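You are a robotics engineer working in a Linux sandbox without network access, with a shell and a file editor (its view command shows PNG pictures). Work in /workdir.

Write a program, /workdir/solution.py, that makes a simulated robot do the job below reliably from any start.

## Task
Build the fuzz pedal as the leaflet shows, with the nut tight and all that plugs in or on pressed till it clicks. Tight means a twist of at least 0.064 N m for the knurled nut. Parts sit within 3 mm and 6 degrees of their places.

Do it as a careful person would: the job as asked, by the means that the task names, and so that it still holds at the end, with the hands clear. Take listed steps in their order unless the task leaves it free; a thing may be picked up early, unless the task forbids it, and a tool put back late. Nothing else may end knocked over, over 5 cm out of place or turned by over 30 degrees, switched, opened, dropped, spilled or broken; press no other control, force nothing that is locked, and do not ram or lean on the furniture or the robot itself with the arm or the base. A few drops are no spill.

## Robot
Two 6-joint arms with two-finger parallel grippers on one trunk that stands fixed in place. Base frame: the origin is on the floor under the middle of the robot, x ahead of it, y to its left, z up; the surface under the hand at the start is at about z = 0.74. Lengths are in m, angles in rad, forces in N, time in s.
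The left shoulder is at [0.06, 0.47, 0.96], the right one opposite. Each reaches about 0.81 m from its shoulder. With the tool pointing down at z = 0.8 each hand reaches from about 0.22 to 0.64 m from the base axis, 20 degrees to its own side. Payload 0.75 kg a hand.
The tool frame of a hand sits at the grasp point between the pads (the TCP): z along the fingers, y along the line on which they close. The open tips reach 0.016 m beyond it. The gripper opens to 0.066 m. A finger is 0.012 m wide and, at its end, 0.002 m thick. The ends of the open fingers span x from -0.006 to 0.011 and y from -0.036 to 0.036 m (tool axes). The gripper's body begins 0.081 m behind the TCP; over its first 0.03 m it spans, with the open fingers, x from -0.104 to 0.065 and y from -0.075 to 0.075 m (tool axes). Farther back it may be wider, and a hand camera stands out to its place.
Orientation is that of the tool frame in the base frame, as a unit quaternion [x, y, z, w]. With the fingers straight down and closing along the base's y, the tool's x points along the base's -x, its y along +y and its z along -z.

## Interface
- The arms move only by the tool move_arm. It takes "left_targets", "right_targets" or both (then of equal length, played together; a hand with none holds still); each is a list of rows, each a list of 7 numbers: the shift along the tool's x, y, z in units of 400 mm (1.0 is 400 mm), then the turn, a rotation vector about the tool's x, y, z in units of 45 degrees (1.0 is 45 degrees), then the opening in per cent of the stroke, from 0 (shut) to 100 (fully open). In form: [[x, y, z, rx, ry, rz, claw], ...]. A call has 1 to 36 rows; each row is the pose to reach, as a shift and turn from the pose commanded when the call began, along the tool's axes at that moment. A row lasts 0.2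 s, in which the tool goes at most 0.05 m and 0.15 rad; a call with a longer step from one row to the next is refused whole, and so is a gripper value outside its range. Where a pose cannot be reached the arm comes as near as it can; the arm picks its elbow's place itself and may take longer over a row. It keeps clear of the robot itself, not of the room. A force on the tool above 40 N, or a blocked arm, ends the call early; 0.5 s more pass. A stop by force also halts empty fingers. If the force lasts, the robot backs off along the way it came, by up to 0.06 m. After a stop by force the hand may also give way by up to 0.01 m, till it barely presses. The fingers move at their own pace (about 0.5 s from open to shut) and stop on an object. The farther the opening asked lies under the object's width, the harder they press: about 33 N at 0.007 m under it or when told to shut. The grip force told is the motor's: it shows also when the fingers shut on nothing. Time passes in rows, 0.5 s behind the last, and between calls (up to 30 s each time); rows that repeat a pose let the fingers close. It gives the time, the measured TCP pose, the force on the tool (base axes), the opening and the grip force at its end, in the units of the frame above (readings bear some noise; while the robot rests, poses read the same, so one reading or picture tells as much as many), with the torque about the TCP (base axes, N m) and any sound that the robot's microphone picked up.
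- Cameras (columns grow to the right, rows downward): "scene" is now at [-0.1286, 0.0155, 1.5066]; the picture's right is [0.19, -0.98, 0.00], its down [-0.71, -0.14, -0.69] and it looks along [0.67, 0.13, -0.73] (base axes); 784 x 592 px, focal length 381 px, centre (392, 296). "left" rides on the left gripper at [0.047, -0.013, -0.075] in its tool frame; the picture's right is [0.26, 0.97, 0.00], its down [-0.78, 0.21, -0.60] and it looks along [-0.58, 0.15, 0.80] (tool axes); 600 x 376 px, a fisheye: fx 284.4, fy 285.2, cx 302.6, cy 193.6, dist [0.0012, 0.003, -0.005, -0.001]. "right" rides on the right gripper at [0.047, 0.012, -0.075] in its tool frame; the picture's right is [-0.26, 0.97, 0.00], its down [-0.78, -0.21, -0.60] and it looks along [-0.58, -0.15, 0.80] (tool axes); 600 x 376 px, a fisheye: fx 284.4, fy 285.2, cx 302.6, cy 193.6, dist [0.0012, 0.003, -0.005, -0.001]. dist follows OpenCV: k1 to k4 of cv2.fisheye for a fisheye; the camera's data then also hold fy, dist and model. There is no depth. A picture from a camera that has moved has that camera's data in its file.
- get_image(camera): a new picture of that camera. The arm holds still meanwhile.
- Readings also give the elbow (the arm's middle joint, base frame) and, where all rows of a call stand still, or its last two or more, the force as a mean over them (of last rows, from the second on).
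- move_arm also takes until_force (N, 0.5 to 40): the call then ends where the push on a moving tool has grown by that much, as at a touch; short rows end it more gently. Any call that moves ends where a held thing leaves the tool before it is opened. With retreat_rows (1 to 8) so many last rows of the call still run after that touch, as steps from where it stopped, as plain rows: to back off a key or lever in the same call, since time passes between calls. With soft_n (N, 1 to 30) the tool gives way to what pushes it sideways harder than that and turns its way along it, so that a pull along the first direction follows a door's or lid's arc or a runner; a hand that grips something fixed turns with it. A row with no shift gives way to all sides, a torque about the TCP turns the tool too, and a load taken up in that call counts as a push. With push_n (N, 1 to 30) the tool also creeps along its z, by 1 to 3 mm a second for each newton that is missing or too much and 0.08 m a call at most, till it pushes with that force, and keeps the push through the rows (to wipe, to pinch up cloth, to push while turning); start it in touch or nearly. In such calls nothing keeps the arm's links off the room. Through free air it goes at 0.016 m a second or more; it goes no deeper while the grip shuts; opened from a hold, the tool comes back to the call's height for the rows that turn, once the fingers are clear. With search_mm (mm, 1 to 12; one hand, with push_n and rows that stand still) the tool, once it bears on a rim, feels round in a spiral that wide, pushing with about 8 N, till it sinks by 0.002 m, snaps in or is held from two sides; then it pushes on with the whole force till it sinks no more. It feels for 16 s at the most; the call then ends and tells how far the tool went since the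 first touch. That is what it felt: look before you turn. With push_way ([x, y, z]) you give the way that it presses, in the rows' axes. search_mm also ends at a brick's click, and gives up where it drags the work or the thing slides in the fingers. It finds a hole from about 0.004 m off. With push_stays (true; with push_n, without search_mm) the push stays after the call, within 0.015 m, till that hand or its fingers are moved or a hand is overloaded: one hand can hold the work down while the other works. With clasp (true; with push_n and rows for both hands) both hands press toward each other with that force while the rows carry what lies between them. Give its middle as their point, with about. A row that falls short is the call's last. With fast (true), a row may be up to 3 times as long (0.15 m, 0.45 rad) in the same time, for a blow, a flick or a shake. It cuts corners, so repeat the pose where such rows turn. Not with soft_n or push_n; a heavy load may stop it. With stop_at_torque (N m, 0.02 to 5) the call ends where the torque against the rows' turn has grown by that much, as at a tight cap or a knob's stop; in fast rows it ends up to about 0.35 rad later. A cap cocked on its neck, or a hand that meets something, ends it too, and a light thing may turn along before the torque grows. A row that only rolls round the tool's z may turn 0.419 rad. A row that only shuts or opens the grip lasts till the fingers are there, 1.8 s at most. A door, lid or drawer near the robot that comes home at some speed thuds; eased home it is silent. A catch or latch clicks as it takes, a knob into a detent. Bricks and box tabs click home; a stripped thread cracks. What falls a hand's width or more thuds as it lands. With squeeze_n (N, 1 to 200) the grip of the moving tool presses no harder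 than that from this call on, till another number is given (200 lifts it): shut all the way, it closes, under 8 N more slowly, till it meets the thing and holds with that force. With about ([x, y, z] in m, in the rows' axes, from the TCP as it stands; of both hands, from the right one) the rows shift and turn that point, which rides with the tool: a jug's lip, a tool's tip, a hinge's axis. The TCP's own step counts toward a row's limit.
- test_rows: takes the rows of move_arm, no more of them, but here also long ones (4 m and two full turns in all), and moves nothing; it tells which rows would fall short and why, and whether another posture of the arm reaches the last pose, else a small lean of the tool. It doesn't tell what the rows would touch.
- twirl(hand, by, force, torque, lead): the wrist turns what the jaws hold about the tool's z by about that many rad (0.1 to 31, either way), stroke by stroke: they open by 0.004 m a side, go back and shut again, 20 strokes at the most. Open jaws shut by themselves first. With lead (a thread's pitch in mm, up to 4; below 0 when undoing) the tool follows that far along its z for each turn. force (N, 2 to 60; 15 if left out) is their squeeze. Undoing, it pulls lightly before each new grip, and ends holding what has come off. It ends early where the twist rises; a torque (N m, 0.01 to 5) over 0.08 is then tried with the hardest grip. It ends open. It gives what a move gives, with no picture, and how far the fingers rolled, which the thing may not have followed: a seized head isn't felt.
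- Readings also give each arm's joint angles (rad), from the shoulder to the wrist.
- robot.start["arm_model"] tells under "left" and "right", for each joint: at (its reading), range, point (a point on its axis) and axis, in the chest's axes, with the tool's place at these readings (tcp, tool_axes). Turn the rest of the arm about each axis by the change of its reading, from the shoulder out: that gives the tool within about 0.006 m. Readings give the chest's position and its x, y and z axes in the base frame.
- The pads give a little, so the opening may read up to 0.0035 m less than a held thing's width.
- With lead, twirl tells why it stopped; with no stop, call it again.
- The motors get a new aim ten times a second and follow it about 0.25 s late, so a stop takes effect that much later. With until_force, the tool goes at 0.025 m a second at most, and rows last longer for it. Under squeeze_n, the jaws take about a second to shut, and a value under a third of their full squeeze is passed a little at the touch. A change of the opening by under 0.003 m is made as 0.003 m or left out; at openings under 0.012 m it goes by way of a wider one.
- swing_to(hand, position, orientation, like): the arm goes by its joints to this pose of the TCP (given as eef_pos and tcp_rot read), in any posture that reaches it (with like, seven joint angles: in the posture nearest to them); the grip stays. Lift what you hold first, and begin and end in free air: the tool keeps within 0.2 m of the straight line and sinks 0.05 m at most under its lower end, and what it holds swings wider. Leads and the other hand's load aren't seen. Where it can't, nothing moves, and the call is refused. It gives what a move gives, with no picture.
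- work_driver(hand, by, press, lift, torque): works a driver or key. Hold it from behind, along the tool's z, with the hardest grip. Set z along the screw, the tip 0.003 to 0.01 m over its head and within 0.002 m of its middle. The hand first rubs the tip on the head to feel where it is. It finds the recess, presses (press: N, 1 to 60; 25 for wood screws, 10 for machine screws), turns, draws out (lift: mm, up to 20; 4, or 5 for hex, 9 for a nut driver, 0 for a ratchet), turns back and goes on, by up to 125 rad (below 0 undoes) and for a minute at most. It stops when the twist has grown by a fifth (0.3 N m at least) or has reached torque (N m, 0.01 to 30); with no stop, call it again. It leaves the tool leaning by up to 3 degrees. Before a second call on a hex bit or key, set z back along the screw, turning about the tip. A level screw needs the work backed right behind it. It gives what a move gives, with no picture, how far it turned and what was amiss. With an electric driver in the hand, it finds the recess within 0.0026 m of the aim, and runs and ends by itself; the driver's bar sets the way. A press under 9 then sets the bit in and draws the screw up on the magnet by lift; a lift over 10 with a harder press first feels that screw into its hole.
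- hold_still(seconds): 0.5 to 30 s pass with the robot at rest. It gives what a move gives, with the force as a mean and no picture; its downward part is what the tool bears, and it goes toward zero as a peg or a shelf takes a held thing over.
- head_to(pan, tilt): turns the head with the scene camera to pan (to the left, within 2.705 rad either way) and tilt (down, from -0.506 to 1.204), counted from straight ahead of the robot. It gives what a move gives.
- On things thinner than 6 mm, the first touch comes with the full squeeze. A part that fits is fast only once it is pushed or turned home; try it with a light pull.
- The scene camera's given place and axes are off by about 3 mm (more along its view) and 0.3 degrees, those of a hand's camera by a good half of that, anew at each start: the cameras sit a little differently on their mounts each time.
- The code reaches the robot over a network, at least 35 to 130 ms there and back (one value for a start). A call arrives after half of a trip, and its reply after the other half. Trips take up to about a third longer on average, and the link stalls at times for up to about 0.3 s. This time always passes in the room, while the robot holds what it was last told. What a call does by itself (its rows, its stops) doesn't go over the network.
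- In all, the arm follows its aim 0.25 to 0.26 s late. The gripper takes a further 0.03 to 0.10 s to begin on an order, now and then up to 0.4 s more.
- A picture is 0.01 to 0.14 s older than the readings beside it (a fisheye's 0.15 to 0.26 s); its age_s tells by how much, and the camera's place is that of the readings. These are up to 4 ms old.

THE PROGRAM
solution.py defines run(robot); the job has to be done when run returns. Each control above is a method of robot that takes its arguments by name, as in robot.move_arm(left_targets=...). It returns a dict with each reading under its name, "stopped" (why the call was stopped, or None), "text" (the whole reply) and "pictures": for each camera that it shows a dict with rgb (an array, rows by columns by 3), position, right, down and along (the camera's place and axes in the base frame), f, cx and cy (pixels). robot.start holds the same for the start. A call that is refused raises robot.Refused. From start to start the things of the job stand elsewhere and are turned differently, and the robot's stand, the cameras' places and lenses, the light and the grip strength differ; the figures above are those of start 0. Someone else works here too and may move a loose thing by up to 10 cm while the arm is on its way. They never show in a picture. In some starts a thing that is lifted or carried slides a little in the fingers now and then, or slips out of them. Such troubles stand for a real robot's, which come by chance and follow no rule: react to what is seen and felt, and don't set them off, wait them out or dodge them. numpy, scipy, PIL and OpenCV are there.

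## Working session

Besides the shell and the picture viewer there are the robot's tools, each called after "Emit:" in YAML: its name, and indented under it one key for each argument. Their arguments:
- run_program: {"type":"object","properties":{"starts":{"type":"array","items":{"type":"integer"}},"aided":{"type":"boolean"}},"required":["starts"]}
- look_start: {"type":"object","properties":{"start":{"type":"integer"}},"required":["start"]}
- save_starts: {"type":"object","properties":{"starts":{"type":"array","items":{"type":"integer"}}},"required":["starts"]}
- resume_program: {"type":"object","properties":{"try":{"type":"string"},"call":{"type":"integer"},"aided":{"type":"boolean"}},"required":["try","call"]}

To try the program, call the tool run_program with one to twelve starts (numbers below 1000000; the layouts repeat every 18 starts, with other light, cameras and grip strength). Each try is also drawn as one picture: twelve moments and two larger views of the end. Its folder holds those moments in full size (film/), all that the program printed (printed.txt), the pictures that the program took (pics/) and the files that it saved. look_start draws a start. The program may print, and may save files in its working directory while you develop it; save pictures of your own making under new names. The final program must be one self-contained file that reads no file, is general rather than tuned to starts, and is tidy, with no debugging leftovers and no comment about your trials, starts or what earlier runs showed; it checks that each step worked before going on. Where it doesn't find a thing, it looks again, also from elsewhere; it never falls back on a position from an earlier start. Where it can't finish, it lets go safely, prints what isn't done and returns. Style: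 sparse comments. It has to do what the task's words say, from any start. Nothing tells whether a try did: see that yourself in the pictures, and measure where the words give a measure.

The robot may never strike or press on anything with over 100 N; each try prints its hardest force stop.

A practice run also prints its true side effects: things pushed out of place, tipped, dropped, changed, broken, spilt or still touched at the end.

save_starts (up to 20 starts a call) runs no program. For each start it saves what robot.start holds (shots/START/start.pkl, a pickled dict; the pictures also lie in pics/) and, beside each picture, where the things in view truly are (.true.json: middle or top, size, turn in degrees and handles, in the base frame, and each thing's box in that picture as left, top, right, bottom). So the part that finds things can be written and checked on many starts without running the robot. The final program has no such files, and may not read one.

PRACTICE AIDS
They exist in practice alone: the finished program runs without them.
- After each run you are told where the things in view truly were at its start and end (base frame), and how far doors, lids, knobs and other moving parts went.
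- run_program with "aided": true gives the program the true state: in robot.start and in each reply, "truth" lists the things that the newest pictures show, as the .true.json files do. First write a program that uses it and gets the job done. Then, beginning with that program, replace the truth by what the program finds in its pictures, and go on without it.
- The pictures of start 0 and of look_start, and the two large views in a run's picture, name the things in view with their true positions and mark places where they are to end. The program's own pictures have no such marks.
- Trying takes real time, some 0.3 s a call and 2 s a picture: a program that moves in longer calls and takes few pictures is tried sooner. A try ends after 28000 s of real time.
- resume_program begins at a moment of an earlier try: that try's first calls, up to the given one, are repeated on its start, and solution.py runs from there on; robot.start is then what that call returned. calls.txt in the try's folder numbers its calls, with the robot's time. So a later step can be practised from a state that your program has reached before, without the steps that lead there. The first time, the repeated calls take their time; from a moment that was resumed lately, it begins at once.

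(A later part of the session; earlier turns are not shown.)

```bash
cd /workdir && cat src/d_vision.py src/e_fit.py
```

```text
# ---------------------------------------------------------------- pictures and model fitting

def tint(rgb):
    """Two log colour ratios and the log brightness."""
    c = np.log(np.maximum(rgb, 0) + 8.0)
    return np.stack([c[..., 0] - c[..., 1], (c[..., 0] + c[..., 1]) / 2 - c[..., 2], c.mean(-1)], -1)


TINTS = tint(np.array(list(PALETTE.values()), float))
BARE, FINGER_COLOUR, BLACK, WHITE = (COLOURS.index(c) for c in ("table", "finger", "black", "white"))


def agreement(look, colour):
    """How well (-1 to 1) pixels of View.look go with a colour of the palette."""
    a, b, level = look[..., 0], look[..., 1], look[..., 2]
    name, (ta, tb, _) = COLOURS[colour], TINTS[colour]
    vivid = ramp(np.hypot(a, b), *((0.5, 0.8) if name == "orange" else (0.13, 0.33)))
    if name == "gap":
        return np.full_like(a, 0.4)
    if hypot(ta, tb) > 0.4:
        return 2 * vivid * np.exp(-(wrap(np.arctan2(b, a) - atan2(tb, ta)) / (17 * DEG)) ** 2) - 1
    if name == "hole":
        return 2 * ramp(-level, 0, 0.6) - 1
    if name == "black":
        return 2 * ramp(-level, 0.1, 0.55) * (1 - vivid) - 1
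    if name in ("white", "cream"):
        return 1.5 * ramp(level, -0.05, 0.25) * (1 - ramp(np.hypot(a, b), 0.3, 0.5)) - 0.5
    if name == "steel":
        return (1.6 * ramp(look[..., 3], 0.03, 0.12) - 0.6) * (1 - vivid) - 0.3 * vivid
    return 0.4 - 1.4 * vivid


class View(Placed):
    """A picture with its camera's pose T; riders are bodies given in the camera's frame."""

    def __init__(self, picture, balance=(1.0, 1.0, 1.0)):
        axes = np.array([picture[k] for k in ("right", "down", "along")], float).T
        self.T = pose(picture["position"], Rotation.from_matrix(axes).as_matrix())
        self.focal = np.array([picture["f"], picture.get("fy", picture["f"])])
        self.middle = np.array([picture["cx"], picture["cy"]]) - 0.5
        self.dist = picture.get("dist")
        self.picture, self.raw, self.balance = picture, picture["rgb"], np.float32(balance)
        self.size = np.array(self.raw.shape[1::-1])
        self.riders, self.others = [], []

    def bend(self, theta):
        k = self.dist
        return 1 + theta ** 2 * (k[0] + theta ** 2 * (k[1] + theta ** 2 * (k[2] + theta ** 2 * k[3])))

    def project(self, points):
        x = (np.asarray(points) - self.T[:3, 3]) @ self.T[:3, :3]
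        if self.dist is None:
            return self.middle + self.focal * x[..., :2] / np.maximum(x[..., 2:], 1e-3)
        r = np.hypot(x[..., 0], x[..., 1])[..., None] + 1e-12
        theta = np.minimum(np.arctan2(r, x[..., 2:]), 1.6)
        return self.middle + self.focal * x[..., :2] / r * theta * self.bend(theta)

    def rays(self, uv):
        x = (np.asarray(uv, float) - self.middle) / self.focal
        if self.dist is None:
            return unit(np.concatenate([x, np.ones_like(x[..., :1])], -1)) @ self.T[:3, :3].T
        r = theta = np.hypot(x[..., 0], x[..., 1])[..., None] + 1e-12
        for _ in range(3):
            theta = r / self.bend(theta)
        return np.concatenate([x / r * np.sin(theta), np.cos(theta)], -1) @ self.T[:3, :3].T

    def on_level(self, uv, z):
        rays = self.rays(uv)
        return self.T[:3, 3] + rays * (z - self.T[2, 3]) / np.minimum(rays[..., 2:], -1e-3)

    def inside(self, uv, margin=3):
        ok = ((uv > margin) & (uv < self.size - 1 - margin)).all(-1)
        return ok if self.dist is None else ok & (np.linalg.norm(uv - self.middle, axis=-1) < 0.97 * self.focal[0] - margin)

    def sample(self, uv):
        uv = np.float32(uv)
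        x0, y0 = np.clip(uv.reshape(-1, 2).min(0) - 3, 0, self.size - 4).astype(int)
        x1, y1 = np.maximum(uv.reshape(-1, 2).max(0) + 4, [x0 + 4, y0 + 4]).astype(int)
        return cv2.remap(np.float32(self.raw[y0:y1, x0:x1]), uv[..., 0] - np.float32(x0), uv[..., 1] - np.float32(y0),
                         cv2.INTER_CUBIC, borderMode=cv2.BORDER_REPLICATE) * self.balance

    def blockers(self):
        return [b.at(self.T @ b.T) for b in self.riders] + self.others

    @cached_property
    def clear(self):
        """The pixels that show neither the lens's rim nor the fingers."""
        uv = np.stack(np.meshgrid(np.arange(1.5, self.size[0], 4), np.arange(1.5, self.size[1], 4)), -1)
        free = cast(self.riders, np.zeros(3), self.rays(uv.reshape(-1, 2)) @ self.T[:3, :3])[1] < 0
        free = cv2.erode(np.uint8(free.reshape(uv.shape[:2]) & self.inside(uv, 0)), np.ones((3, 3), np.uint8))
        return cv2.resize(free, tuple(self.size), interpolation=cv2.INTER_NEAREST) > 0

    @cached_property
    def look(self):
        """Per pixel: two colour ratios, brightness against the table nearby, and roughness."""
        look = tint(cv2.GaussianBlur(np.float32(self.raw), (0, 0), 0.6) * self.balance)
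        level = look[::4, ::4, 2]
        grey = np.float32(self.clear[::4, ::4] & (np.hypot(look[::4, ::4, 0], look[::4, ::4, 1]) < 0.2))
        weight, spread = grey, 0.022 * self.focal[0] / max(self.T[2, 3] - TABLE, 0.12) / 4
        for _ in range(3):
            table = (cv2.GaussianBlur(level * weight, (0, 0), spread) + 5e-3) / (cv2.GaussianBlur(weight, (0, 0), spread) + 1e-3)
            weight = grey / (1 + ((level - table) / 0.15) ** 4)
        level = look[..., 2].copy()
        look[..., 2] -= cv2.resize(table, tuple(self.size))
        return np.dstack([look, cv2.GaussianBlur(np.abs(level - cv2.GaussianBlur(level, (0, 0), 2)), (0, 0), 0.8)])

    def colours_at(self, bodies, uv):
        """Depth, body index, prism index and colour index that the models predict at these pixels."""
        bodies = list(bodies) + self.blockers()
        depth, which, prism = cast(bodies, self.T[:3, 3], self.rays(uv))
        colour = np.full(len(uv), BARE)
        for i in np.unique(which[which >= 0]):
            colour[which == i] = bodies[i].model.colours[prism[which == i]]
        return depth, which, prism, colour


class Outline:
    """Points on the edges of a body that a view can see, with the colours expected on either side."""

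    def __init__(self, view, body, scene, spacing=2.5):
        self.view, self.body, model = view, body, body.model
        eye = apply(inv(body.T), view.T[:3, 3])
        facing = np.einsum("efj,ej->ef", model.normals, eye - model.points[model.edges[:, 0]]) > 0
        sharp = (model.normals[:, 0] * model.normals[:, 1]).sum(1) < 0.7
        crease = facing.all(1) & sharp & model.creases[model.owner]
        edge = np.nonzero((facing[:, 0] != facing[:, 1]) | crease)[0]
        ends = view.project(apply(body.T, model.points))[model.edges[edge]]
        length = np.minimum(np.linalg.norm(ends[:, 1] - ends[:, 0], axis=1), 500) + 1e-9
        total = np.cumsum(length)
        along = np.arange(spacing / 2, total[-1], spacing)
        k = np.searchsorted(total, along)
        edge, share = edge[k], 1 - (total[k] - along) / length[k]
        a, b = model.points[model.edges[edge]].transpose(1, 0, 2)
        points = a + (b - a) * share[:, None]
        world = apply(body.T, points)
        uv = view.project(world)
        outward = model.normals[edge].sum(1)
        grazing = unit(np.where(crease[edge, None], outward, np.cross(b - a, points - eye)))
        grazing *= np.sign((grazing * outward).sum(1))[:, None]
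        rounded = points + (model.rounding[model.owner] * sharp)[edge, None] * (grazing - outward)
        normal = unit(view.project(apply(body.T, points + (b - a) * 0.01)) - uv)[:, ::-1] * [1, -1]
        inward = view.project(apply(body.T, points + (model.centres[model.owner[edge]] - points) * 0.01)) - uv
        normal *= -np.sign((normal * inward).sum(1))[:, None]
        keep = np.nonzero(view.inside(uv))[0]
        edge, share, points, world, uv, normal = (v[keep] for v in (edge, share, rounded, world, uv, normal))
        n = len(uv)
        scene = [body] + [s for s in scene if s.name != body.name]
        depth, which, prism, colour = view.colours_at(scene, np.vstack([uv - 0.4 * normal, uv + 0.9 * normal]))
        range_ = np.linalg.norm(world - view.T[:3, 3], axis=1)
        crease = crease[edge]
        keep = (which[:n] == 0) & (prism[:n] == model.owner[edge]) & (colour[n:] != FINGER_COLOUR)
        keep &= (crease | (colour[:n] != colour[n:])) & ((depth[n:] > range_ * 0.985) | (which[n:] == 0))
        keep &= model.trust[model.owner[edge]] > 0
        self.edge, self.share, self.points, self.normal = (v[keep] for v in (edge, share, points, normal))
        self.uv = view.project(apply(body.T, self.points))
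        self.inner, self.outer = colour[:n][keep], colour[n:][keep]
        self.trust = model.trust[model.owner[self.edge]] * np.where(crease[keep], 0.5, 1.0)

    def responses(self, reach, shift=0.0):
        """Offsets along the normals, the gradient there, and how well it fits the expected change of colour."""
        t = np.arange(-reach - 1.5, reach + 1.6, 0.5)
        line = (self.uv + shift)[:, None] + t[:, None] * self.normal[:, None]
        side = self.normal[:, None, ::-1] * [0.8, -0.8]
        rgb = self.view.sample(np.vstack([line - side, line, line + side])).reshape(3, *line.shape[:2], 3).mean(0)
        gradient = np.linalg.norm(rgb[:, 4:-2] - rgb[:, 2:-4], axis=-1)
        level = rgb.mean(-1)
        strength = gradient / (20 + (level[:, 6:] + level[:, :-6]) / 2)
        look = tint(rgb) * [1, 1, 0.3]
        change = look[:, :-6] - look[:, 6:]
        expected = (TINTS[self.inner] - TINTS[self.outer]) * [1, 1, 0.3]
        agree = np.einsum("ntc,nc->nt", change, unit(expected)) / (np.linalg.norm(change, axis=-1) + 0.03)
        coloured = np.linalg.norm(expected[:, :2], axis=1) > 0.3
        dark = (self.inner == BLACK) != (self.outer == BLACK)
        floor = np.where(coloured, 0.0, np.where(dark, 0.3, 0.8))[:, None]
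        return t[3:-3], gradient, np.clip(1.4 * agree, floor, 1) * strength ** 2 / (strength ** 2 + 0.1 ** 2)

    def match(self, reach):
        """For each point the offset of the picture's edge, and the match's quality."""
        t, gradient, score = self.responses(reach + 0.5)
        peak = (gradient[:, 1:-1] >= gradient[:, :-2]) & (gradient[:, 1:-1] > gradient[:, 2:])
        merit = peak * score[:, 1:-1] * np.exp(-(t[1:-1] / reach) ** 2) * gradient[:, 1:-1] ** 0.5
        i, k = np.arange(len(merit)), merit.argmax(1) + 1
        a, b, c = gradient[i, k - 1], gradient[i, k], gradient[i, k + 1]
        self.miss = t[k] + np.clip(0.25 * (a - c) / np.minimum(a - 2 * b + c, -1e-6), -0.25, 0.25)
        self.quality = score[i, k] * (merit.max(1) > 0)

    def support(self):
        """The share of the outline that the picture confirms."""
        return (self.trust * self.quality * np.exp(-(self.miss / 0.9) ** 2)).sum() / (self.trust.sum() + 1e-9)

    def slopes(self):
        """World points, and how far each edge point moves along its normal per metre in the world."""
        world = apply(self.body.T, self.points)
        uv = self.view.project(world)
        moved = self.view.project(world[:, None] + np.eye(3) * 1e-5) - uv[:, None]
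        return world, np.einsum("nkc,nc->nk", moved, self.normal) / 1e-5, ((uv - self.uv) * self.normal).sum(1)


class Fit:
    """Moves bodies and cameras until the models' edges lie on the pictures' edges."""

    def __init__(self, scene=()):
        self.scene, self.nodes, self.priors, self.pairs, self.outlines = list(scene), [], [], [], []

    def free(self, node, shift, turn, parent=None, mean=None, axes=np.eye(3)):
        """Lets node move about mean (its pose in parent), with spreads in mm and degrees along axes."""
        if node not in self.nodes:
            self.nodes.append(node)
        if mean is None:
            mean = node.T if parent is None else inv(parent.T) @ node.T
        spread = np.r_[np.ones(3) * shift * MM, np.ones(3) * turn * DEG]
        self.priors.append((node, parent, mean, np.kron(np.eye(2), axes.T) / spread[:, None]))
        return self

    def see(self, views, bodies):
        self.pairs += itertools.product(views, bodies)
        return self

    def trace(self, reach):
        bodies = list({b.name: b for b in self.scene + [b for _, b in self.pairs]}.values())
        self.outlines = [Outline(view, body, bodies) for view, body in self.pairs]
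        self.outlines = [o for o in self.outlines if len(o.uv) >= 6]
        for outline in self.outlines:
            outline.match(reach)

    def columns(self, node):
        return slice(6 * self.nodes.index(node), 6 * self.nodes.index(node) + 6)

    def edge_rows(self, outline, scale):
        world, slope, moved = outline.slopes()
        nodes = [node for node in (outline.body, outline.view) if node in self.nodes]
        J = np.hstack([np.c_[slope, np.cross(world - node.T[:3, 3], slope)] * (1 if node is outline.body else -1)
                       for node in nodes])
        miss = outline.miss - moved
        weight = outline.trust * outline.quality / (1 + (miss / scale) ** 2) ** 2
        weight /= 0.45 ** 2 * (1 + weight.sum() / 200)
        return np.r_[tuple(self.columns(node) for node in nodes)], J, miss, weight

    def prior_rows(self, node, parent, mean, root):
        base = np.eye(4) if parent is None else parent.T
        turn = base[:3, :3].T
        J = np.zeros((6, 6 * len(self.nodes)))
        J[:, self.columns(node)] = np.kron(np.eye(2), turn)
        if parent in self.nodes:
            block = -np.kron(np.eye(2), turn)
            block[:3, 3:] = turn @ np.cross(np.eye(3), node.T[:3, 3] - base[:3, 3])
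            J[:, self.columns(parent)] = block
        return root @ J, -root @ offset(inv(base) @ node.T, mean)

    def normal_equations(self, scale):
        H, g = np.zeros((6 * len(self.nodes),) * 2), np.zeros(6 * len(self.nodes))
        for prior in self.priors:
            J, miss = self.prior_rows(*prior)
            H, g = H + J.T @ J, g + J.T @ miss
        for outline in self.outlines:
            k, J, miss, weight = self.edge_rows(outline, scale)
            # Blur swells or shrinks a whole outline alike; that must not pass for a change of distance.
            swell, total = J.T @ weight, weight.sum() + 1 / 0.15 ** 2
            H[np.ix_(k, k)] += (J.T * weight) @ J - np.outer(swell, swell) / total
            g[k] += J.T @ (weight * miss) - swell * (weight @ miss) / total
        return H, g

    def step(self, scale):
        self.information, g = self.normal_equations(scale)
        step = np.linalg.solve(self.information, g)
        for node in self.nodes:
            node.shift(step[self.columns(node)])

    def solve(self, reaches=(4, 2.5, 1.5, 1.5)):
        for reach in reaches:
            self.trace(reach)
            for scale in (1.0, 0.7, 0.55):
                self.step(scale * reach)
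        self.trace(1.5)
        return self

    def support(self, body=None, view=None):
        chosen = [o for o in self.outlines if body in (None, o.body) and view in (None, o.view)]
        return sum(o.support() * o.trust.sum() for o in chosen) / (sum(o.trust.sum() for o in chosen) + 4)


def best_shift(outlines, reach):
    """The shift in the picture, in pixels, that lays these outlines of one view best on its edges."""
    steps = np.arange(-reach, reach + 0.1)
    shifts = np.stack(np.meshgrid(steps, steps), -1).reshape(-1, 2)
    total, count = np.zeros(len(shifts)), 1e-9
    for outline in outlines:
        t, _, score = outline.responses(1.5 * reach)
        k = np.rint((outline.normal @ shifts.T - t[0]) * 2).astype(int)
        total += outline.trust @ np.take_along_axis(score, k, 1)
        count += outline.trust.sum()
    total = total / count - 0.1 * (shifts ** 2).sum(1) / reach ** 2
    return shifts[total.argmax()]
```

```bash
cd /workdir && cat src/f_arm.py src/g_find.py
```

```text
# ---------------------------------------------------------------- arms

UPPER_ARM, UPPER_ARM_BEND, FOREARM, HAND_LENGTH = hypot(0.05955, 0.3), atan2(0.05955, 0.3), 0.3, 0.1997
WRIST_TO_TOOL = np.array([[0, 0, 1.0], [0, 1, 0], [-1, 0, 0]])
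JOINT_LOW = np.array([-3.0, -1.7, 0.42, -2.2, 0.2, -2.95])
JOINT_HIGH = np.array([3.0, 1.17, 2.9, 2.2, 2.1, 2.95])
DOWN = np.diag([-1.0, 1, -1])
STROKE = 0.066
STIFFNESS = np.array([43, 265, 227, 10, 90, 10])


class Trouble(Exception):
    """Something did not go as planned."""


class Stuck(Exception):
    """The job cannot go on."""


class Linkage:
    """An arm's kinematics, and what is known of the errors in its readings."""

    def __init__(self, hand, mount):
        self.hand, self.side = hand, 1 if hand == "right" else -1
        self.shoulder = np.array([0.06, -0.47 * self.side, 0.96])
        self.mount, self.offsets, self.balance = mount, np.zeros(6), np.ones(3)

    def shift(self, step):
        self.offsets = self.offsets + step

    def forward(self, q):
        R = rot_z(self.side * q[0]) @ rot_y(q[1])
        p = self.shoulder + R @ [0.05955, 0, 0.3]
        R = R @ rot_y(q[2] - pi / 2)
        p = p + R[:, 0] * FOREARM
        R = R @ rot_x(self.side * q[3]) @ rot_y(q[4]) @ rot_x(self.side * q[5])
        return pose(p + R[:, 0] * HAND_LENGTH, R @ WRIST_TO_TOOL)

    def joints(self, T):
        """The joint angles for a tool pose, or for each of a list of them."""
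        T = np.asarray(T)
        x, y, z = (T[..., :3, 3] - T[..., :3, 2] * HAND_LENGTH - self.shoulder).T
        span = np.clip(np.sqrt(x * x + y * y + z * z), 0.05, UPPER_ARM + FOREARM - 1e-6)
        lift = np.arctan2(np.hypot(x, y), z) - np.arccos((UPPER_ARM ** 2 + span ** 2 - FOREARM ** 2) / (2 * UPPER_ARM * span))
        bend = np.arccos((span ** 2 - UPPER_ARM ** 2 - FOREARM ** 2) / (2 * UPPER_ARM * FOREARM))
        turn = np.arctan2(y, x)
        forearm = Rotation.from_euler("ZY", np.array([turn, lift + bend - pi / 2]).T)
        W = (forearm.inv().as_matrix() @ T[..., :3, :3] @ WRIST_TO_TOOL.T).T
        return np.array([self.side * turn, lift - UPPER_ARM_BEND, bend + UPPER_ARM_BEND,
                         self.side * np.arctan2(W[0, 1], -W[0, 2]), np.arctan2(np.hypot(W[0, 1], W[0, 2]), W[0, 0]),
                         self.side * np.arctan2(W[1, 0], W[2, 0])]).T

    def leeway(self, T):
        """How far the joints are from their limits at a pose; below zero it is out of reach."""
        q = self.joints(T) - self.offsets
        return np.minimum(q - JOINT_LOW, JOINT_HIGH - q).min(-1)

    def jacobian(self, q, rider=np.eye(4)):
        T = self.forward(q) @ rider
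        return np.array([offset(self.forward(q + d * 1e-6) @ rider, T) * 1e6 for d in np.eye(6)]).T

    def camera(self, read):
        return self.forward(read + self.offsets) @ self.mount

    def view(self, picture, read, gap):
        view = View(picture, self.balance)
        view.arm, view.read, view.gap = self, read, gap
        self.refresh(view)
        return view

    def refresh(self, view):
        view.T, view.balance = self.camera(view.read), np.float32(self.balance)
        view.riders = [finger.at(inv(self.mount) @ finger.T) for finger in fingers(view.gap)]


def hull_points():
    def rings(low, high, shares, across):
        u, v = np.meshgrid(np.linspace(0, 1, across[0]), np.linspace(0, 1, across[1]))
        mix = np.stack([(1 - u) * (1 - v), u * (1 - v), u * v, (1 - u) * v], -1).reshape(-1, 4)
        return np.vstack([mix @ (low + (high - low) * share) for share in shares])

    blade = rings(*np.split(FINGERS[1].prisms[0].points, 2), np.linspace(0, 1, 14) ** 1.5, (5, 2))
    carrier = rings(*np.split(box(3, 17, -50, -81, 52, 22, "finger").points, 2), (0, 1), (5, 2))
    face = grid(np.linspace(-104, 65, 12), np.linspace(-75, 75, 11), [-81]) * MM
    face = face[np.abs(face[:, 1]) < np.interp(face[:, 0], [-0.104, -0.042, 0.037, 0.065], [0.036, 0.076, 0.076, 0.046])]
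    rim = face[ConvexHull(face[:, :2]).vertices]
    wrist = [rot_z(a * DEG) @ [0.055, 0, z] for a in range(0, 360, 45) for z in (-0.14, -0.17, -0.2)]
    return np.vstack([blade, carrier]), face, np.vstack([rim, rim - [0, 0, 0.03], wrist, [[-0.11, 0, -0.13]]])


FINGER_HULL, PALM_HULL, WRIST_HULL = hull_points()


def hull(gap):
    """Points on the outside of a hand, in its tool frame."""
    return np.vstack([(FINGER_HULL + [0, gap / 2, 0]) * [1, s, 1] for s in (-1, 1)] + [PALM_HULL, WRIST_HULL])


class Arm(Linkage):
    """Drives one arm, leaning against each joint's friction and learning how far it droops."""

    def __init__(self, robot, hand, readings, sounds):
        self.robot, self.hand, self.readings, self.sounds = robot, hand, readings, sounds
        super().__init__(hand, inv(self.reported) @ View(readings["pictures"][hand]).T)
        self.aim, self.aim_known = self.read, False
        self.droop, self.lean = np.zeros(6), np.zeros(6)
        self.opening, self.load = STROKE, None

    def reading(self, name):
        return np.array(self.readings[f"{self.hand}_{name}"], float)

    @property
    def reported(self):
        return pose(self.reading("eef_pos"), Rotation.from_quat(self.reading("tcp_rot")).as_matrix())

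    @property
    def read(self):
        return self.joints(self.reported)

    @property
    def tool(self):
        return self.forward(self.read + self.offsets)

    @property
    def gap(self):
        return float(self.reading("finger_gap"))

    def call(self, name, **arguments):
        reply = getattr(self.robot, name)(**arguments)
        self.readings.update(reply)
        self.sounds += re.findall(r"\w+", " ".join(re.findall(r"heard:(.*)", reply["text"])))
        return reply

    def send(self, aims, **options):
        """Plays joint aims as rows."""
        rows, aims = [], np.clip(aims, JOINT_LOW - 0.1, JOINT_HIGH + 0.045)
        for before, after in zip([self.aim, *aims], aims):
            step = offset(self.forward(after), self.forward(before))
            count = int(max(np.linalg.norm(step[:3]) / 0.046, np.linalg.norm(step[3:]) / 0.14)) + 1
            rows += list(np.linspace(before, after, count + 1)[1:])
        for part in np.array_split(np.array(rows), (len(rows) + 35) // 36):
            start = inv(self.forward(self.aim))
            steps = [offset(start @ self.forward(aim), np.eye(4)) / np.repeat([0.4, pi / 4], 3) for aim in part]
            targets = [[*step.tolist(), 100 * self.opening / STROKE] for step in steps]
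            reply = self.call("move_arm", **{f"{self.hand}_targets": targets}, **options)
            self.aim = part[-1]
            if reply["stopped"] or "out of reach" in reply["text"]:
                self.aim, self.aim_known = self.read, False
                raise Trouble(reply["stopped"] or "a pose was out of reach")

    def aim_for(self, q, step):
        self.lean = np.clip(self.lean + step / 0.001, -1, 1)
        return q - self.offsets + self.droop + self.lean * np.array([5.3, 8.5 + 8.5 * abs(q[1]), 7.5, 3, 2, 4.5]) * 1e-3

    def paced(self, path, stride):
        """Rows along a path of joint angles that start and end gently."""
        poses = [self.forward(q) for q in path]
        steps = np.array([offset(a, b) for a, b in zip(poses[1:], poses)])
        costs = np.maximum(np.linalg.norm(steps[:, :3], axis=1) / stride, np.linalg.norm(steps[:, 3:], axis=1) / 0.12)
        costs = np.r_[0, np.cumsum(costs + 1e-9)]
        count = int(costs[-1] + 1.7)
        marks = np.minimum((np.arange(count) + 0.5) / max(count - 1, 0.5), 1) * costs[-1]
        return list(np.array([np.interp(marks, costs, joint) for joint in np.transpose(path)]).T)

    def straight(self, start, end):
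        return self.joints([nudge(start, offset(end, start) * share) for share in np.linspace(0, 1, 9)])

    def follow(self, rows, learn=0.8):
        aims = [self.aim_for(q, q - before) for before, q in zip([self.read + self.offsets] + rows, rows)]
        self.send(aims + aims[-1:])
        miss = (rows[-1] - self.offsets - self.read) * (np.abs(self.lean) > 0.9)
        self.droop = np.clip(self.droop + learn * miss * [1, 1, 1, 0.75, 0.6, 0.75], -0.05, 0.05)

    def line(self, T, stride=0.025, learn=0.8):
        self.follow(self.paced(self.straight(self.tool, T), stride), learn)

    def descend(self, T, heights):
        """Comes down over T in small steps, each of which trims the last one's miss; gives the miss sideways."""
        for height in heights:
            self.line(raised(T, height), 0.004, 0.4)
        return np.linalg.norm(self.miss(T)[:2])

    def anchor(self):
        """Makes the robot's command equal to the aim again; only in free air."""
        if not self.aim_known:
            T = self.forward(self.aim)
            self.call("swing_to", hand=self.hand, position=T[:3, 3].tolist(),
                      orientation=Rotation.from_matrix(T[:3, :3]).as_quat().tolist(), like=self.reading("joint angles").tolist())
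            self.aim_known = True

    def miss(self, T):
        """From the fingertips to where they would be at T."""
        return apply(T, FINGERTIP) - apply(self.tool, FINGERTIP)

    def press(self, force):
        """Aims the joints so that the fingertips push straight down from where they are."""
        q = self.read + self.offsets
        give = -force * self.jacobian(q, pose(FINGERTIP))[2] / STIFFNESS
        self.lean = np.zeros(6)
        aim = self.aim_for(q, give * [0, 1, 1, 0, 0, 0]) + give
        self.send([*np.linspace(self.aim, aim, 5)[1:], aim])

    def relax(self):
        """Stops pushing, where the hand is."""
        self.lean = np.zeros(6)
        self.send([self.read + self.droop] * 2)

    def grip(self, opening):
        self.opening = min(opening, STROKE)
        self.send([self.aim] * 2)

    def roll(self, angle, pivot):
        """Turns clockwise about a point of the tool, by the wrist alone; gives the twist that this takes."""
        start, aims = self.read + self.offsets, []
        centre = apply(self.forward(start), pivot)
        for share in np.linspace(0, 1, int(angle / 0.13) + 2)[1:]:
            q = start + np.eye(6)[5] * self.side * angle * share
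            q[3:5] += np.linalg.solve(self.jacobian(q, pose(pivot))[:2, 3:5], (centre - apply(self.forward(q), pivot))[:2])
            aims.append(self.aim + q - start)
        self.send(aims + aims[-1:])
        return -self.reading("moment") @ self.tool[:3, 2]

    def look(self):
        return self.view(self.call("get_image", camera=self.hand)["pictures"][self.hand], self.read, self.gap)



# ---------------------------------------------------------------- finding the parts

WORK_AREA = np.array([[0.14, -0.58], [0.78, 0.5]])
FAR = 0.42


def blobs(view, key):
    """Patches of a colour: pixel, place over the table, area in mm2, and whether all of it shows."""
    mask = np.uint8((agreement(view.look, COLOURS.index(key)) > 0) & view.clear)
    mask = cv2.morphologyEx(mask, cv2.MORPH_CLOSE, np.ones((3, 3), np.uint8))
    _, labels, stats, centres = cv2.connectedComponentsWithStats(mask)
    cut = set(np.unique(labels[cv2.dilate(np.uint8(~view.clear), np.ones((3, 3), np.uint8)) > 0]))
    places = view.on_level(centres, TABLE + 8 * MM)
    ranges = np.linalg.norm(places - view.T[:3, 3], axis=1)
    areas = stats[:, cv2.CC_STAT_AREA] * (ranges / MM / view.focal[0]) ** 2
    wanted = (stats[:, cv2.CC_STAT_AREA] >= 10) & (ranges < FAR) & (places[:, :2] > WORK_AREA[0]).all(1) & (places[:, :2] < WORK_AREA[1]).all(1)
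    return [(centres[i], places[i], areas[i], i not in cut) for i in np.nonzero(wanted)[0] if i]


def clusters(points, radius):
    """Index lists of the points that lie together, the fullest first."""
    points, groups = np.array(points).reshape(-1, 3), []
    near = np.linalg.norm(points[:, None] - points, axis=2) < radius
    while near.any():
        groups.append(np.nonzero(near[near.sum(1).argmax()])[0])
        near[groups[-1]] = near[:, groups[-1]] = False
    return groups


def resting(model, R, place):
    """The pose of a model that lies on the table, turned by R, with its main piece over place."""
    return pose([*(place[:2] - (R @ model.centres[0])[:2]), TABLE - (model.points @ R[2]).min()], R)


class Patch:
    """What a view shows on a level grid round a place, to be compared with a model laid there."""

    def __init__(self, view, model, key, place, reach, scene):
        self.eye, self.key, self.shifts = view.T[:3, 3], COLOURS.index(key), 0
        self.cell = min(model.radius / 14, 2.5 * MM)
        self.margin = int(reach / self.cell)
        half = int(1.15 * (model.radius + min(model.radius, 0.015)) / self.cell) + self.margin
        steps = np.arange(-half, half + 1) * self.cell
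        points = place + np.stack(np.meshgrid(steps, steps, [0]), -1)[:, :, 0]
        uv = np.float32(view.project(points))
        rays = unit(points - self.eye)
        others = [body for body in scene + view.others if np.linalg.norm(body.centre - place) < body.model.radius + 2 * half * self.cell]
        self.seen = np.float32((cv2.remap(np.uint8(view.clear), uv, None, cv2.INTER_NEAREST) > 0) &
                               (cast(others, self.eye, rays.reshape(-1, 3))[1] < 0).reshape(uv.shape[:2]))
        inner = slice(self.margin, len(steps) - self.margin)
        self.rays, look = rays[inner, inner], cv2.remap(view.look, uv, None, cv2.INTER_LINEAR)
        slack = np.ones((3, 3) if model.radius > 0.04 else (1, 1), np.uint8)
        self.agree = {c: cv2.dilate(np.float32(agreement(look, c)), slack) * self.seen for c in {*model.colours, self.key, BARE}}

    def compare(self, body):
        """For each shift of the body: its likeness, and the share of it in sight."""
        depth, prism = body.model.cast(apply(inv(body.T), self.eye), self.rays.reshape(-1, 3) @ body.T[:3, :3])
        colour = np.where(prism < 0, -1, body.model.colours[prism]).reshape(self.rays.shape[:2])
        # Only the top of a white thing is brighter than the table.
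        height = np.where(colour == WHITE, depth.reshape(colour.shape) * self.rays[..., 2], -1)
        colour[(colour == WHITE) & (height < height.max() - 0.7 * MM)] = BARE
        shape = np.uint8(colour >= 0)
        ring = np.float32(cv2.dilate(shape, np.ones((7, 7), np.uint8)) - cv2.dilate(shape, np.ones((3, 3), np.uint8)))
        layers = {c: np.float32(colour == c) for c in np.unique(colour[colour >= 0])}
        weights = {c: (layer.sum() + 10) ** -0.5 for c, layer in layers.items()}
        total = sum(weights[c] * layers[c].sum() for c in layers)
        likeness = sum(cv2.matchTemplate(self.agree[c], layers[c] * weights[c], cv2.TM_CCORR) for c in layers) / total
        likeness -= cv2.matchTemplate(np.maximum(self.agree[self.key], 0), ring, cv2.TM_CCORR) / ring.sum()
        return likeness, cv2.matchTemplate(self.seen, np.float32(shape), cv2.TM_CCORR) / shape.sum()


def best_views(views, place, scene, count, favoured):
    def merit(view):
        uv = view.project(place + np.array([[0, 0, 0], [1, 0, 0], [-1, 0, 0], [0, 1, 0], [0, -1, 0]]) * 0.012)
        uv = uv[view.inside(uv)]
        shown = (view.colours_at(scene, uv)[1] < 0).sum() if len(uv) else 0
        distance = np.linalg.norm(place - view.T[:3, 3])
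        return shown ** 2 / distance * (distance < FAR) * (1 if view in favoured else 0.4)

    merits = np.array([merit(view) for view in views])
    return [views[i] for i in np.argsort(-merits)[:count] if merits[i] > 0.3 * merits.max()]


def likeness(views, body, key, scene):
    """How well the colours of the pictures go with a body."""
    place = apply(body.T, body.model.centres[0])
    sums = np.sum([Patch(view, body.model, key, place, 0, scene).compare(body) for view in views], 0).ravel()
    return sums[0] / (sums[1] + 0.1)


def fit_resting(views, body, scene, reaches):
    """Fits a body that lies on a level; gives how well the pictures bear it out."""
    fit = Fit(scene).free(body, [8, 8, 0.3], [0.5, 0.5, 15]).see(views, [body])
    for view in views[1:]:
        fit.free(view, 0.5, 0.15)
    before = [view.T for view in views]
    fit.solve(reaches)
    for view, T in zip(views, before):
        view.T = T
    return fit.support()


def orient(views, body, scene):
    """Turns a body about its axis till its mark lies where the views show it; gives by what margin."""
    points, measure, count = MARKS[body.name.split()[-1]]
    turns, scores = [body.T @ pose(R=rot_z(2 * pi * k / count)) for k in range(count)], []
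    for T in turns:
        values = [[-1e-9]]
        for view in views:
            world = apply(T, points)
            uv = view.project(world)
            depth = view.colours_at([body.at(T)] + scene, uv)[0]
            shown = view.inside(uv) & (depth > np.linalg.norm(world - view.T[:3, 3], axis=1) - 1.5 * MM)
            if shown.any():
                values.append(measure(cv2.remap(view.look, np.float32(uv[None, shown]), None, cv2.INTER_LINEAR)[0]))
        scores.append(np.concatenate(values).mean())
    body.T = turns[np.argmax(scores)]
    return max(scores) - np.median(scores)


def pointer_angle(view, knob):
    """By how much the pale line on a knob's top is turned from where its pose has it."""
    along, across = np.arange(2, 6.3, 0.25), np.arange(-2, 2.1, 0.2)

    def paleness(angle):
        points = grid(across, along, [16]) @ rot_z(angle).T * MM
        look = cv2.remap(view.look, np.float32(view.project(apply(knob.T, points))[None]), None, cv2.INTER_LINEAR)[0]
        vivid = np.hypot(look[:, 0], look[:, 1]).reshape(len(along), -1)
        return ramp(-vivid / np.percentile(vivid, 75), -0.8, -0.3) + 1e-9

    angle = max(np.arange(-pi, pi, 6 * DEG), key=lambda angle: paleness(angle)[:, np.abs(across) < 0.7].sum())
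    weights = paleness(angle)
    return angle - np.clip(np.polyfit(along, weights @ across / weights.sum(1), 1)[0], -0.2, 0.2)


def recognise(views, name, part, place, reach, scene):
    """The best pose of a part within reach of a place, as (score, body)."""
    model, guesses = part.model, []
    for R in part.rests:
        middle = apply(resting(model, R, place), model.centres[0])
        patches = [Patch(view, model, part.key, middle, reach, scene) for view in views]
        cell, margin, odd = patches[0].cell, patches[0].margin, 0.08 * (R is not part.rests[0])
        turns = part.turns if abs(R[2, 2]) > 0.9 else 1
        count = int(2.6 * model.radius / cell / turns) if turns else 1
        for yaw in np.arange(count) * 2 * pi / (count * (turns or 1)):
            body = Body(name, model, resting(model, rot_z(yaw) @ R, place))
            alike, shown = np.sum([patch.compare(body) for patch in patches], 0)
            score = alike / (shown + 0.3 * len(views))
            row, column = np.unravel_index(score.argmax(), score.shape)
            body.shift(np.array([column - margin, row - margin, 0, 0, 0, 0]) * cell)
            guesses.append((score.max() - odd, odd, body))
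    guesses.sort(key=lambda guess: -guess[0])
    pixels = np.clip(1.5 * cell * views[0].focal[0] / np.linalg.norm(place - views[0].T[:3, 3]), 3, 8)
    results = []
    for score, odd, body in guesses:
        if score < max(guesses[0][0] - 0.12, 0) or len(results) == 4:
            break
        if all(np.abs(body.points - other.points).max() > 0.45 * model.radius for _, other in results):
            support = fit_resting(views, body, scene, (pixels, 0.6 * pixels, 1.8))
            results.append(((support + likeness(views, body, part.key, scene)) / 2 - odd, body))
    return max(results, key=lambda result: result[0], default=(0.0, None))


def find_parts(views, parts, scene):
    """Looks for these parts (name: Part) wherever the views show their colours; gives name: (score, body)."""
    found, scene = {}, list(scene)
    for key in ("orange", "board", "brass", "teal", "purple", "green", "red", "blue", "yellow", "gold", "white", "black"):
        names = [name for name, part in parts.items() if part.key == key]
        if not names:
            continue
        area, large = parts[names[0]].area, parts[names[0]].model.radius > 0.04
        seeds = [(view, place) for view in views for uv, place, size, _ in blobs(view, key)
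                 if min(0.2 * area, 300) < size < 2.5 * area and view.colours_at(scene, uv[None])[1][0] < 0]
        results, sure = [], []
        for group in clusters([place for _, place in seeds], 0.06 if large else 0.012)[:4 + 2 * len(names)]:
            place, showing = np.mean([seeds[i][1] for i in group], 0), [seeds[i][0] for i in group]
            chosen = best_views(views, place, scene, 2 if large else 3, showing)
            here = [recognise(chosen, name, part, place, 0.06 if large else 0.01, scene)
                    for name in names for part in dict.fromkeys([parts[name], ON_STAND.get(name)]) if part and chosen]
            results += [result for result in here if result[1]]
            sure += [body.name for score, body in here if score > 0.6 and score == max(s for s, _ in here)]
            if all(sure.count(name) > (name.startswith("transistor") and len(names) > 1) for name in names):
                break
        for score, body in sorted(results, key=lambda result: -result[0]):
            taken = any(other.distance(body.centre[None])[0] < 4 * MM for other in scene if other.name != f"{body.name} stand")
            if score > 0.28 and body.name not in found and not taken:
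                found[body.name] = score, body
                scene.append(body)
    return found


class Spot(Outline):
    """A point seen at a pixel, in the guise of an outline."""

    def __init__(self, view, body, uv):
        self.view, self.body, self.points, self.uv, self.normal = view, body, np.zeros((2, 3)), np.array([uv, uv]), np.eye(2)
        self.miss, self.trust, self.quality = np.zeros(2), np.full(2, 0.3), np.ones(2)


class Calibration(Fit):
    """A fit in which each view is tied to its arm, whose joints read wrong by unknown offsets."""

    def __init__(self, views, scene=()):
        super().__init__(scene)
        self.views, self.arms = views, list(dict.fromkeys(view.arm for view in views))
        self.nodes = views + self.arms

    def normal_equations(self, scale):
        H, g = super().normal_equations(scale)
        root = 1 / np.repeat([0.6 * MM, 0.003], 3)
        for view in self.views:
            k = np.r_[self.columns(view), self.columns(view.arm)]
            J = np.c_[np.eye(6), -view.arm.jacobian(view.read + view.arm.offsets, view.arm.mount)] * root[:, None]
            H[np.ix_(k, k)] += J.T @ J
            g[k] -= J.T @ (root * offset(view.T, view.arm.camera(view.read)))
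        for arm in self.arms:
            k = self.columns(arm)
            H[k, k] += np.eye(6) / 0.03 ** 2
            g[k] -= arm.offsets / 0.03 ** 2
        return H, g


def calibrate_roughly(views):
    """Finds the joint offsets that make the views agree on where the coloured patches are."""
    keys = {"red": 340, "yellow": 340, "blue": 340, "purple": 380, "green": 380, "gold": 150, "teal": 900}
    seen = {key: [(view, uv) for view in views for uv, _, area, whole in blobs(view, key) if whole and 0.5 < area / size < 1.6]
            for key, size in keys.items()}
    for radius, scale in ((0.045, 12), (0.025, 6), (0.012, 3), (0.008, 2)):
        fit = Calibration(views)
        for sightings in seen.values():
            places = [view.on_level(uv, TABLE + 8 * MM) for view, uv in sightings]
            for group in clusters(places, radius):
                if len(group) > 1:
                    mark = Body("mark", None, pose(np.mean([places[i] for i in group], 0)))
                    fit.free(mark, [50, 50, 1.5], 1)
                    fit.outlines += [Spot(sightings[i][0], mark, sightings[i][1]) for i in group]
        for factor in (2, 1.4, 1, 1):
            fit.step(factor * scale)


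def calibrate_finely(views, bodies):
    fit = Calibration(views, bodies)
    for body in bodies:
        fit.free(body, [50, 50, 0.3], [0.3, 0.3, 10])
        fit.see([view for view in views if np.linalg.norm(body.centre - view.T[:3, 3]) < 0.34], [body])
    return fit.solve((3, 2, 1.5))


def find_kit(views):
    """Finds the parts, calibrates the arms on the plainest, then looks anew for the rest."""
    calibrate_roughly(views)
    kit = KIT | ON_STAND
    plain = {name: part for name, part in kit.items() if part.key not in ("white", "black", "gold")}
    found = {name: result for name, result in find_parts(views, plain, []).items() if result[0] > 0.5}
    calibrate_finely(views, [body for _, body in found.values()])
    rest = {name: part for name, part in kit.items() if name not in found}
    found |= find_parts(views, rest, [body for _, body in found.values()])
    calibrate_finely(views, [body for score, body in found.values() if score > 0.4])
    return found


def balance_colours(views):
    """Sets each camera's gains so that the table comes out mid grey."""
    table = np.stack(np.meshgrid(np.linspace(0.3, 0.6, 15), np.linspace(-0.2, 0.2, 15), [TABLE]), -1).reshape(-1, 3)
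    pixels = []
    for view in views:
        uv = view.project(table)
        u, v = uv[view.inside(uv)].astype(int).T
        pixels.append(view.raw[v, u][view.clear[v, u]] + 1.0)
    pixels = np.vstack(pixels)
    level = pixels.mean(1, keepdims=True)
    return PALETTE["table"][0] / (np.median(level) * np.median(pixels / level, 0))


def fit_mount(views):
    """The camera's pose on the hand, from where it sees the fingers in all these views."""
    eye, pair = copy.copy(views[0]), fingers(views[0].gap)
    eye.T, eye.riders = eye.arm.mount, []
    eye.raw = np.sort([view.raw for view in views], axis=0)[len(views) // 2:-2].mean(0)
    fit = Fit().free(eye, 2.5, 0.2)
    steps = np.arange(-8, 8.1, 0.8) * MM
    shifts = np.stack(np.meshgrid(steps, steps, steps), -1).reshape(-1, 3)
    contrast = 0
    for finger in pair:
        outline = Outline(eye, finger, pair, spacing=6)
        uv = eye.project(apply(finger.T, outline.points) - shifts[:, None])
        contrast += (eye.sample(uv + 3 * outline.normal) - eye.sample(uv - 3 * outline.normal)).mean((1, 2))
    eye.shift(np.r_[shifts[contrast.argmax()], 0, 0, 0])
    for reach in (4, 3, 2, 1.5):
        fit.outlines = [Outline(eye, finger, pair, spacing=1.5) for finger in pair]
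        for outline in fit.outlines:
            outline.inner[:] = BLACK
            outline.trust *= np.where(outline.points[:, 2] > -0.015, 1, 0.1)
            outline.match(reach)
        for scale in (1.0, 0.7):
            fit.step(scale * reach)
    return eye.T
```

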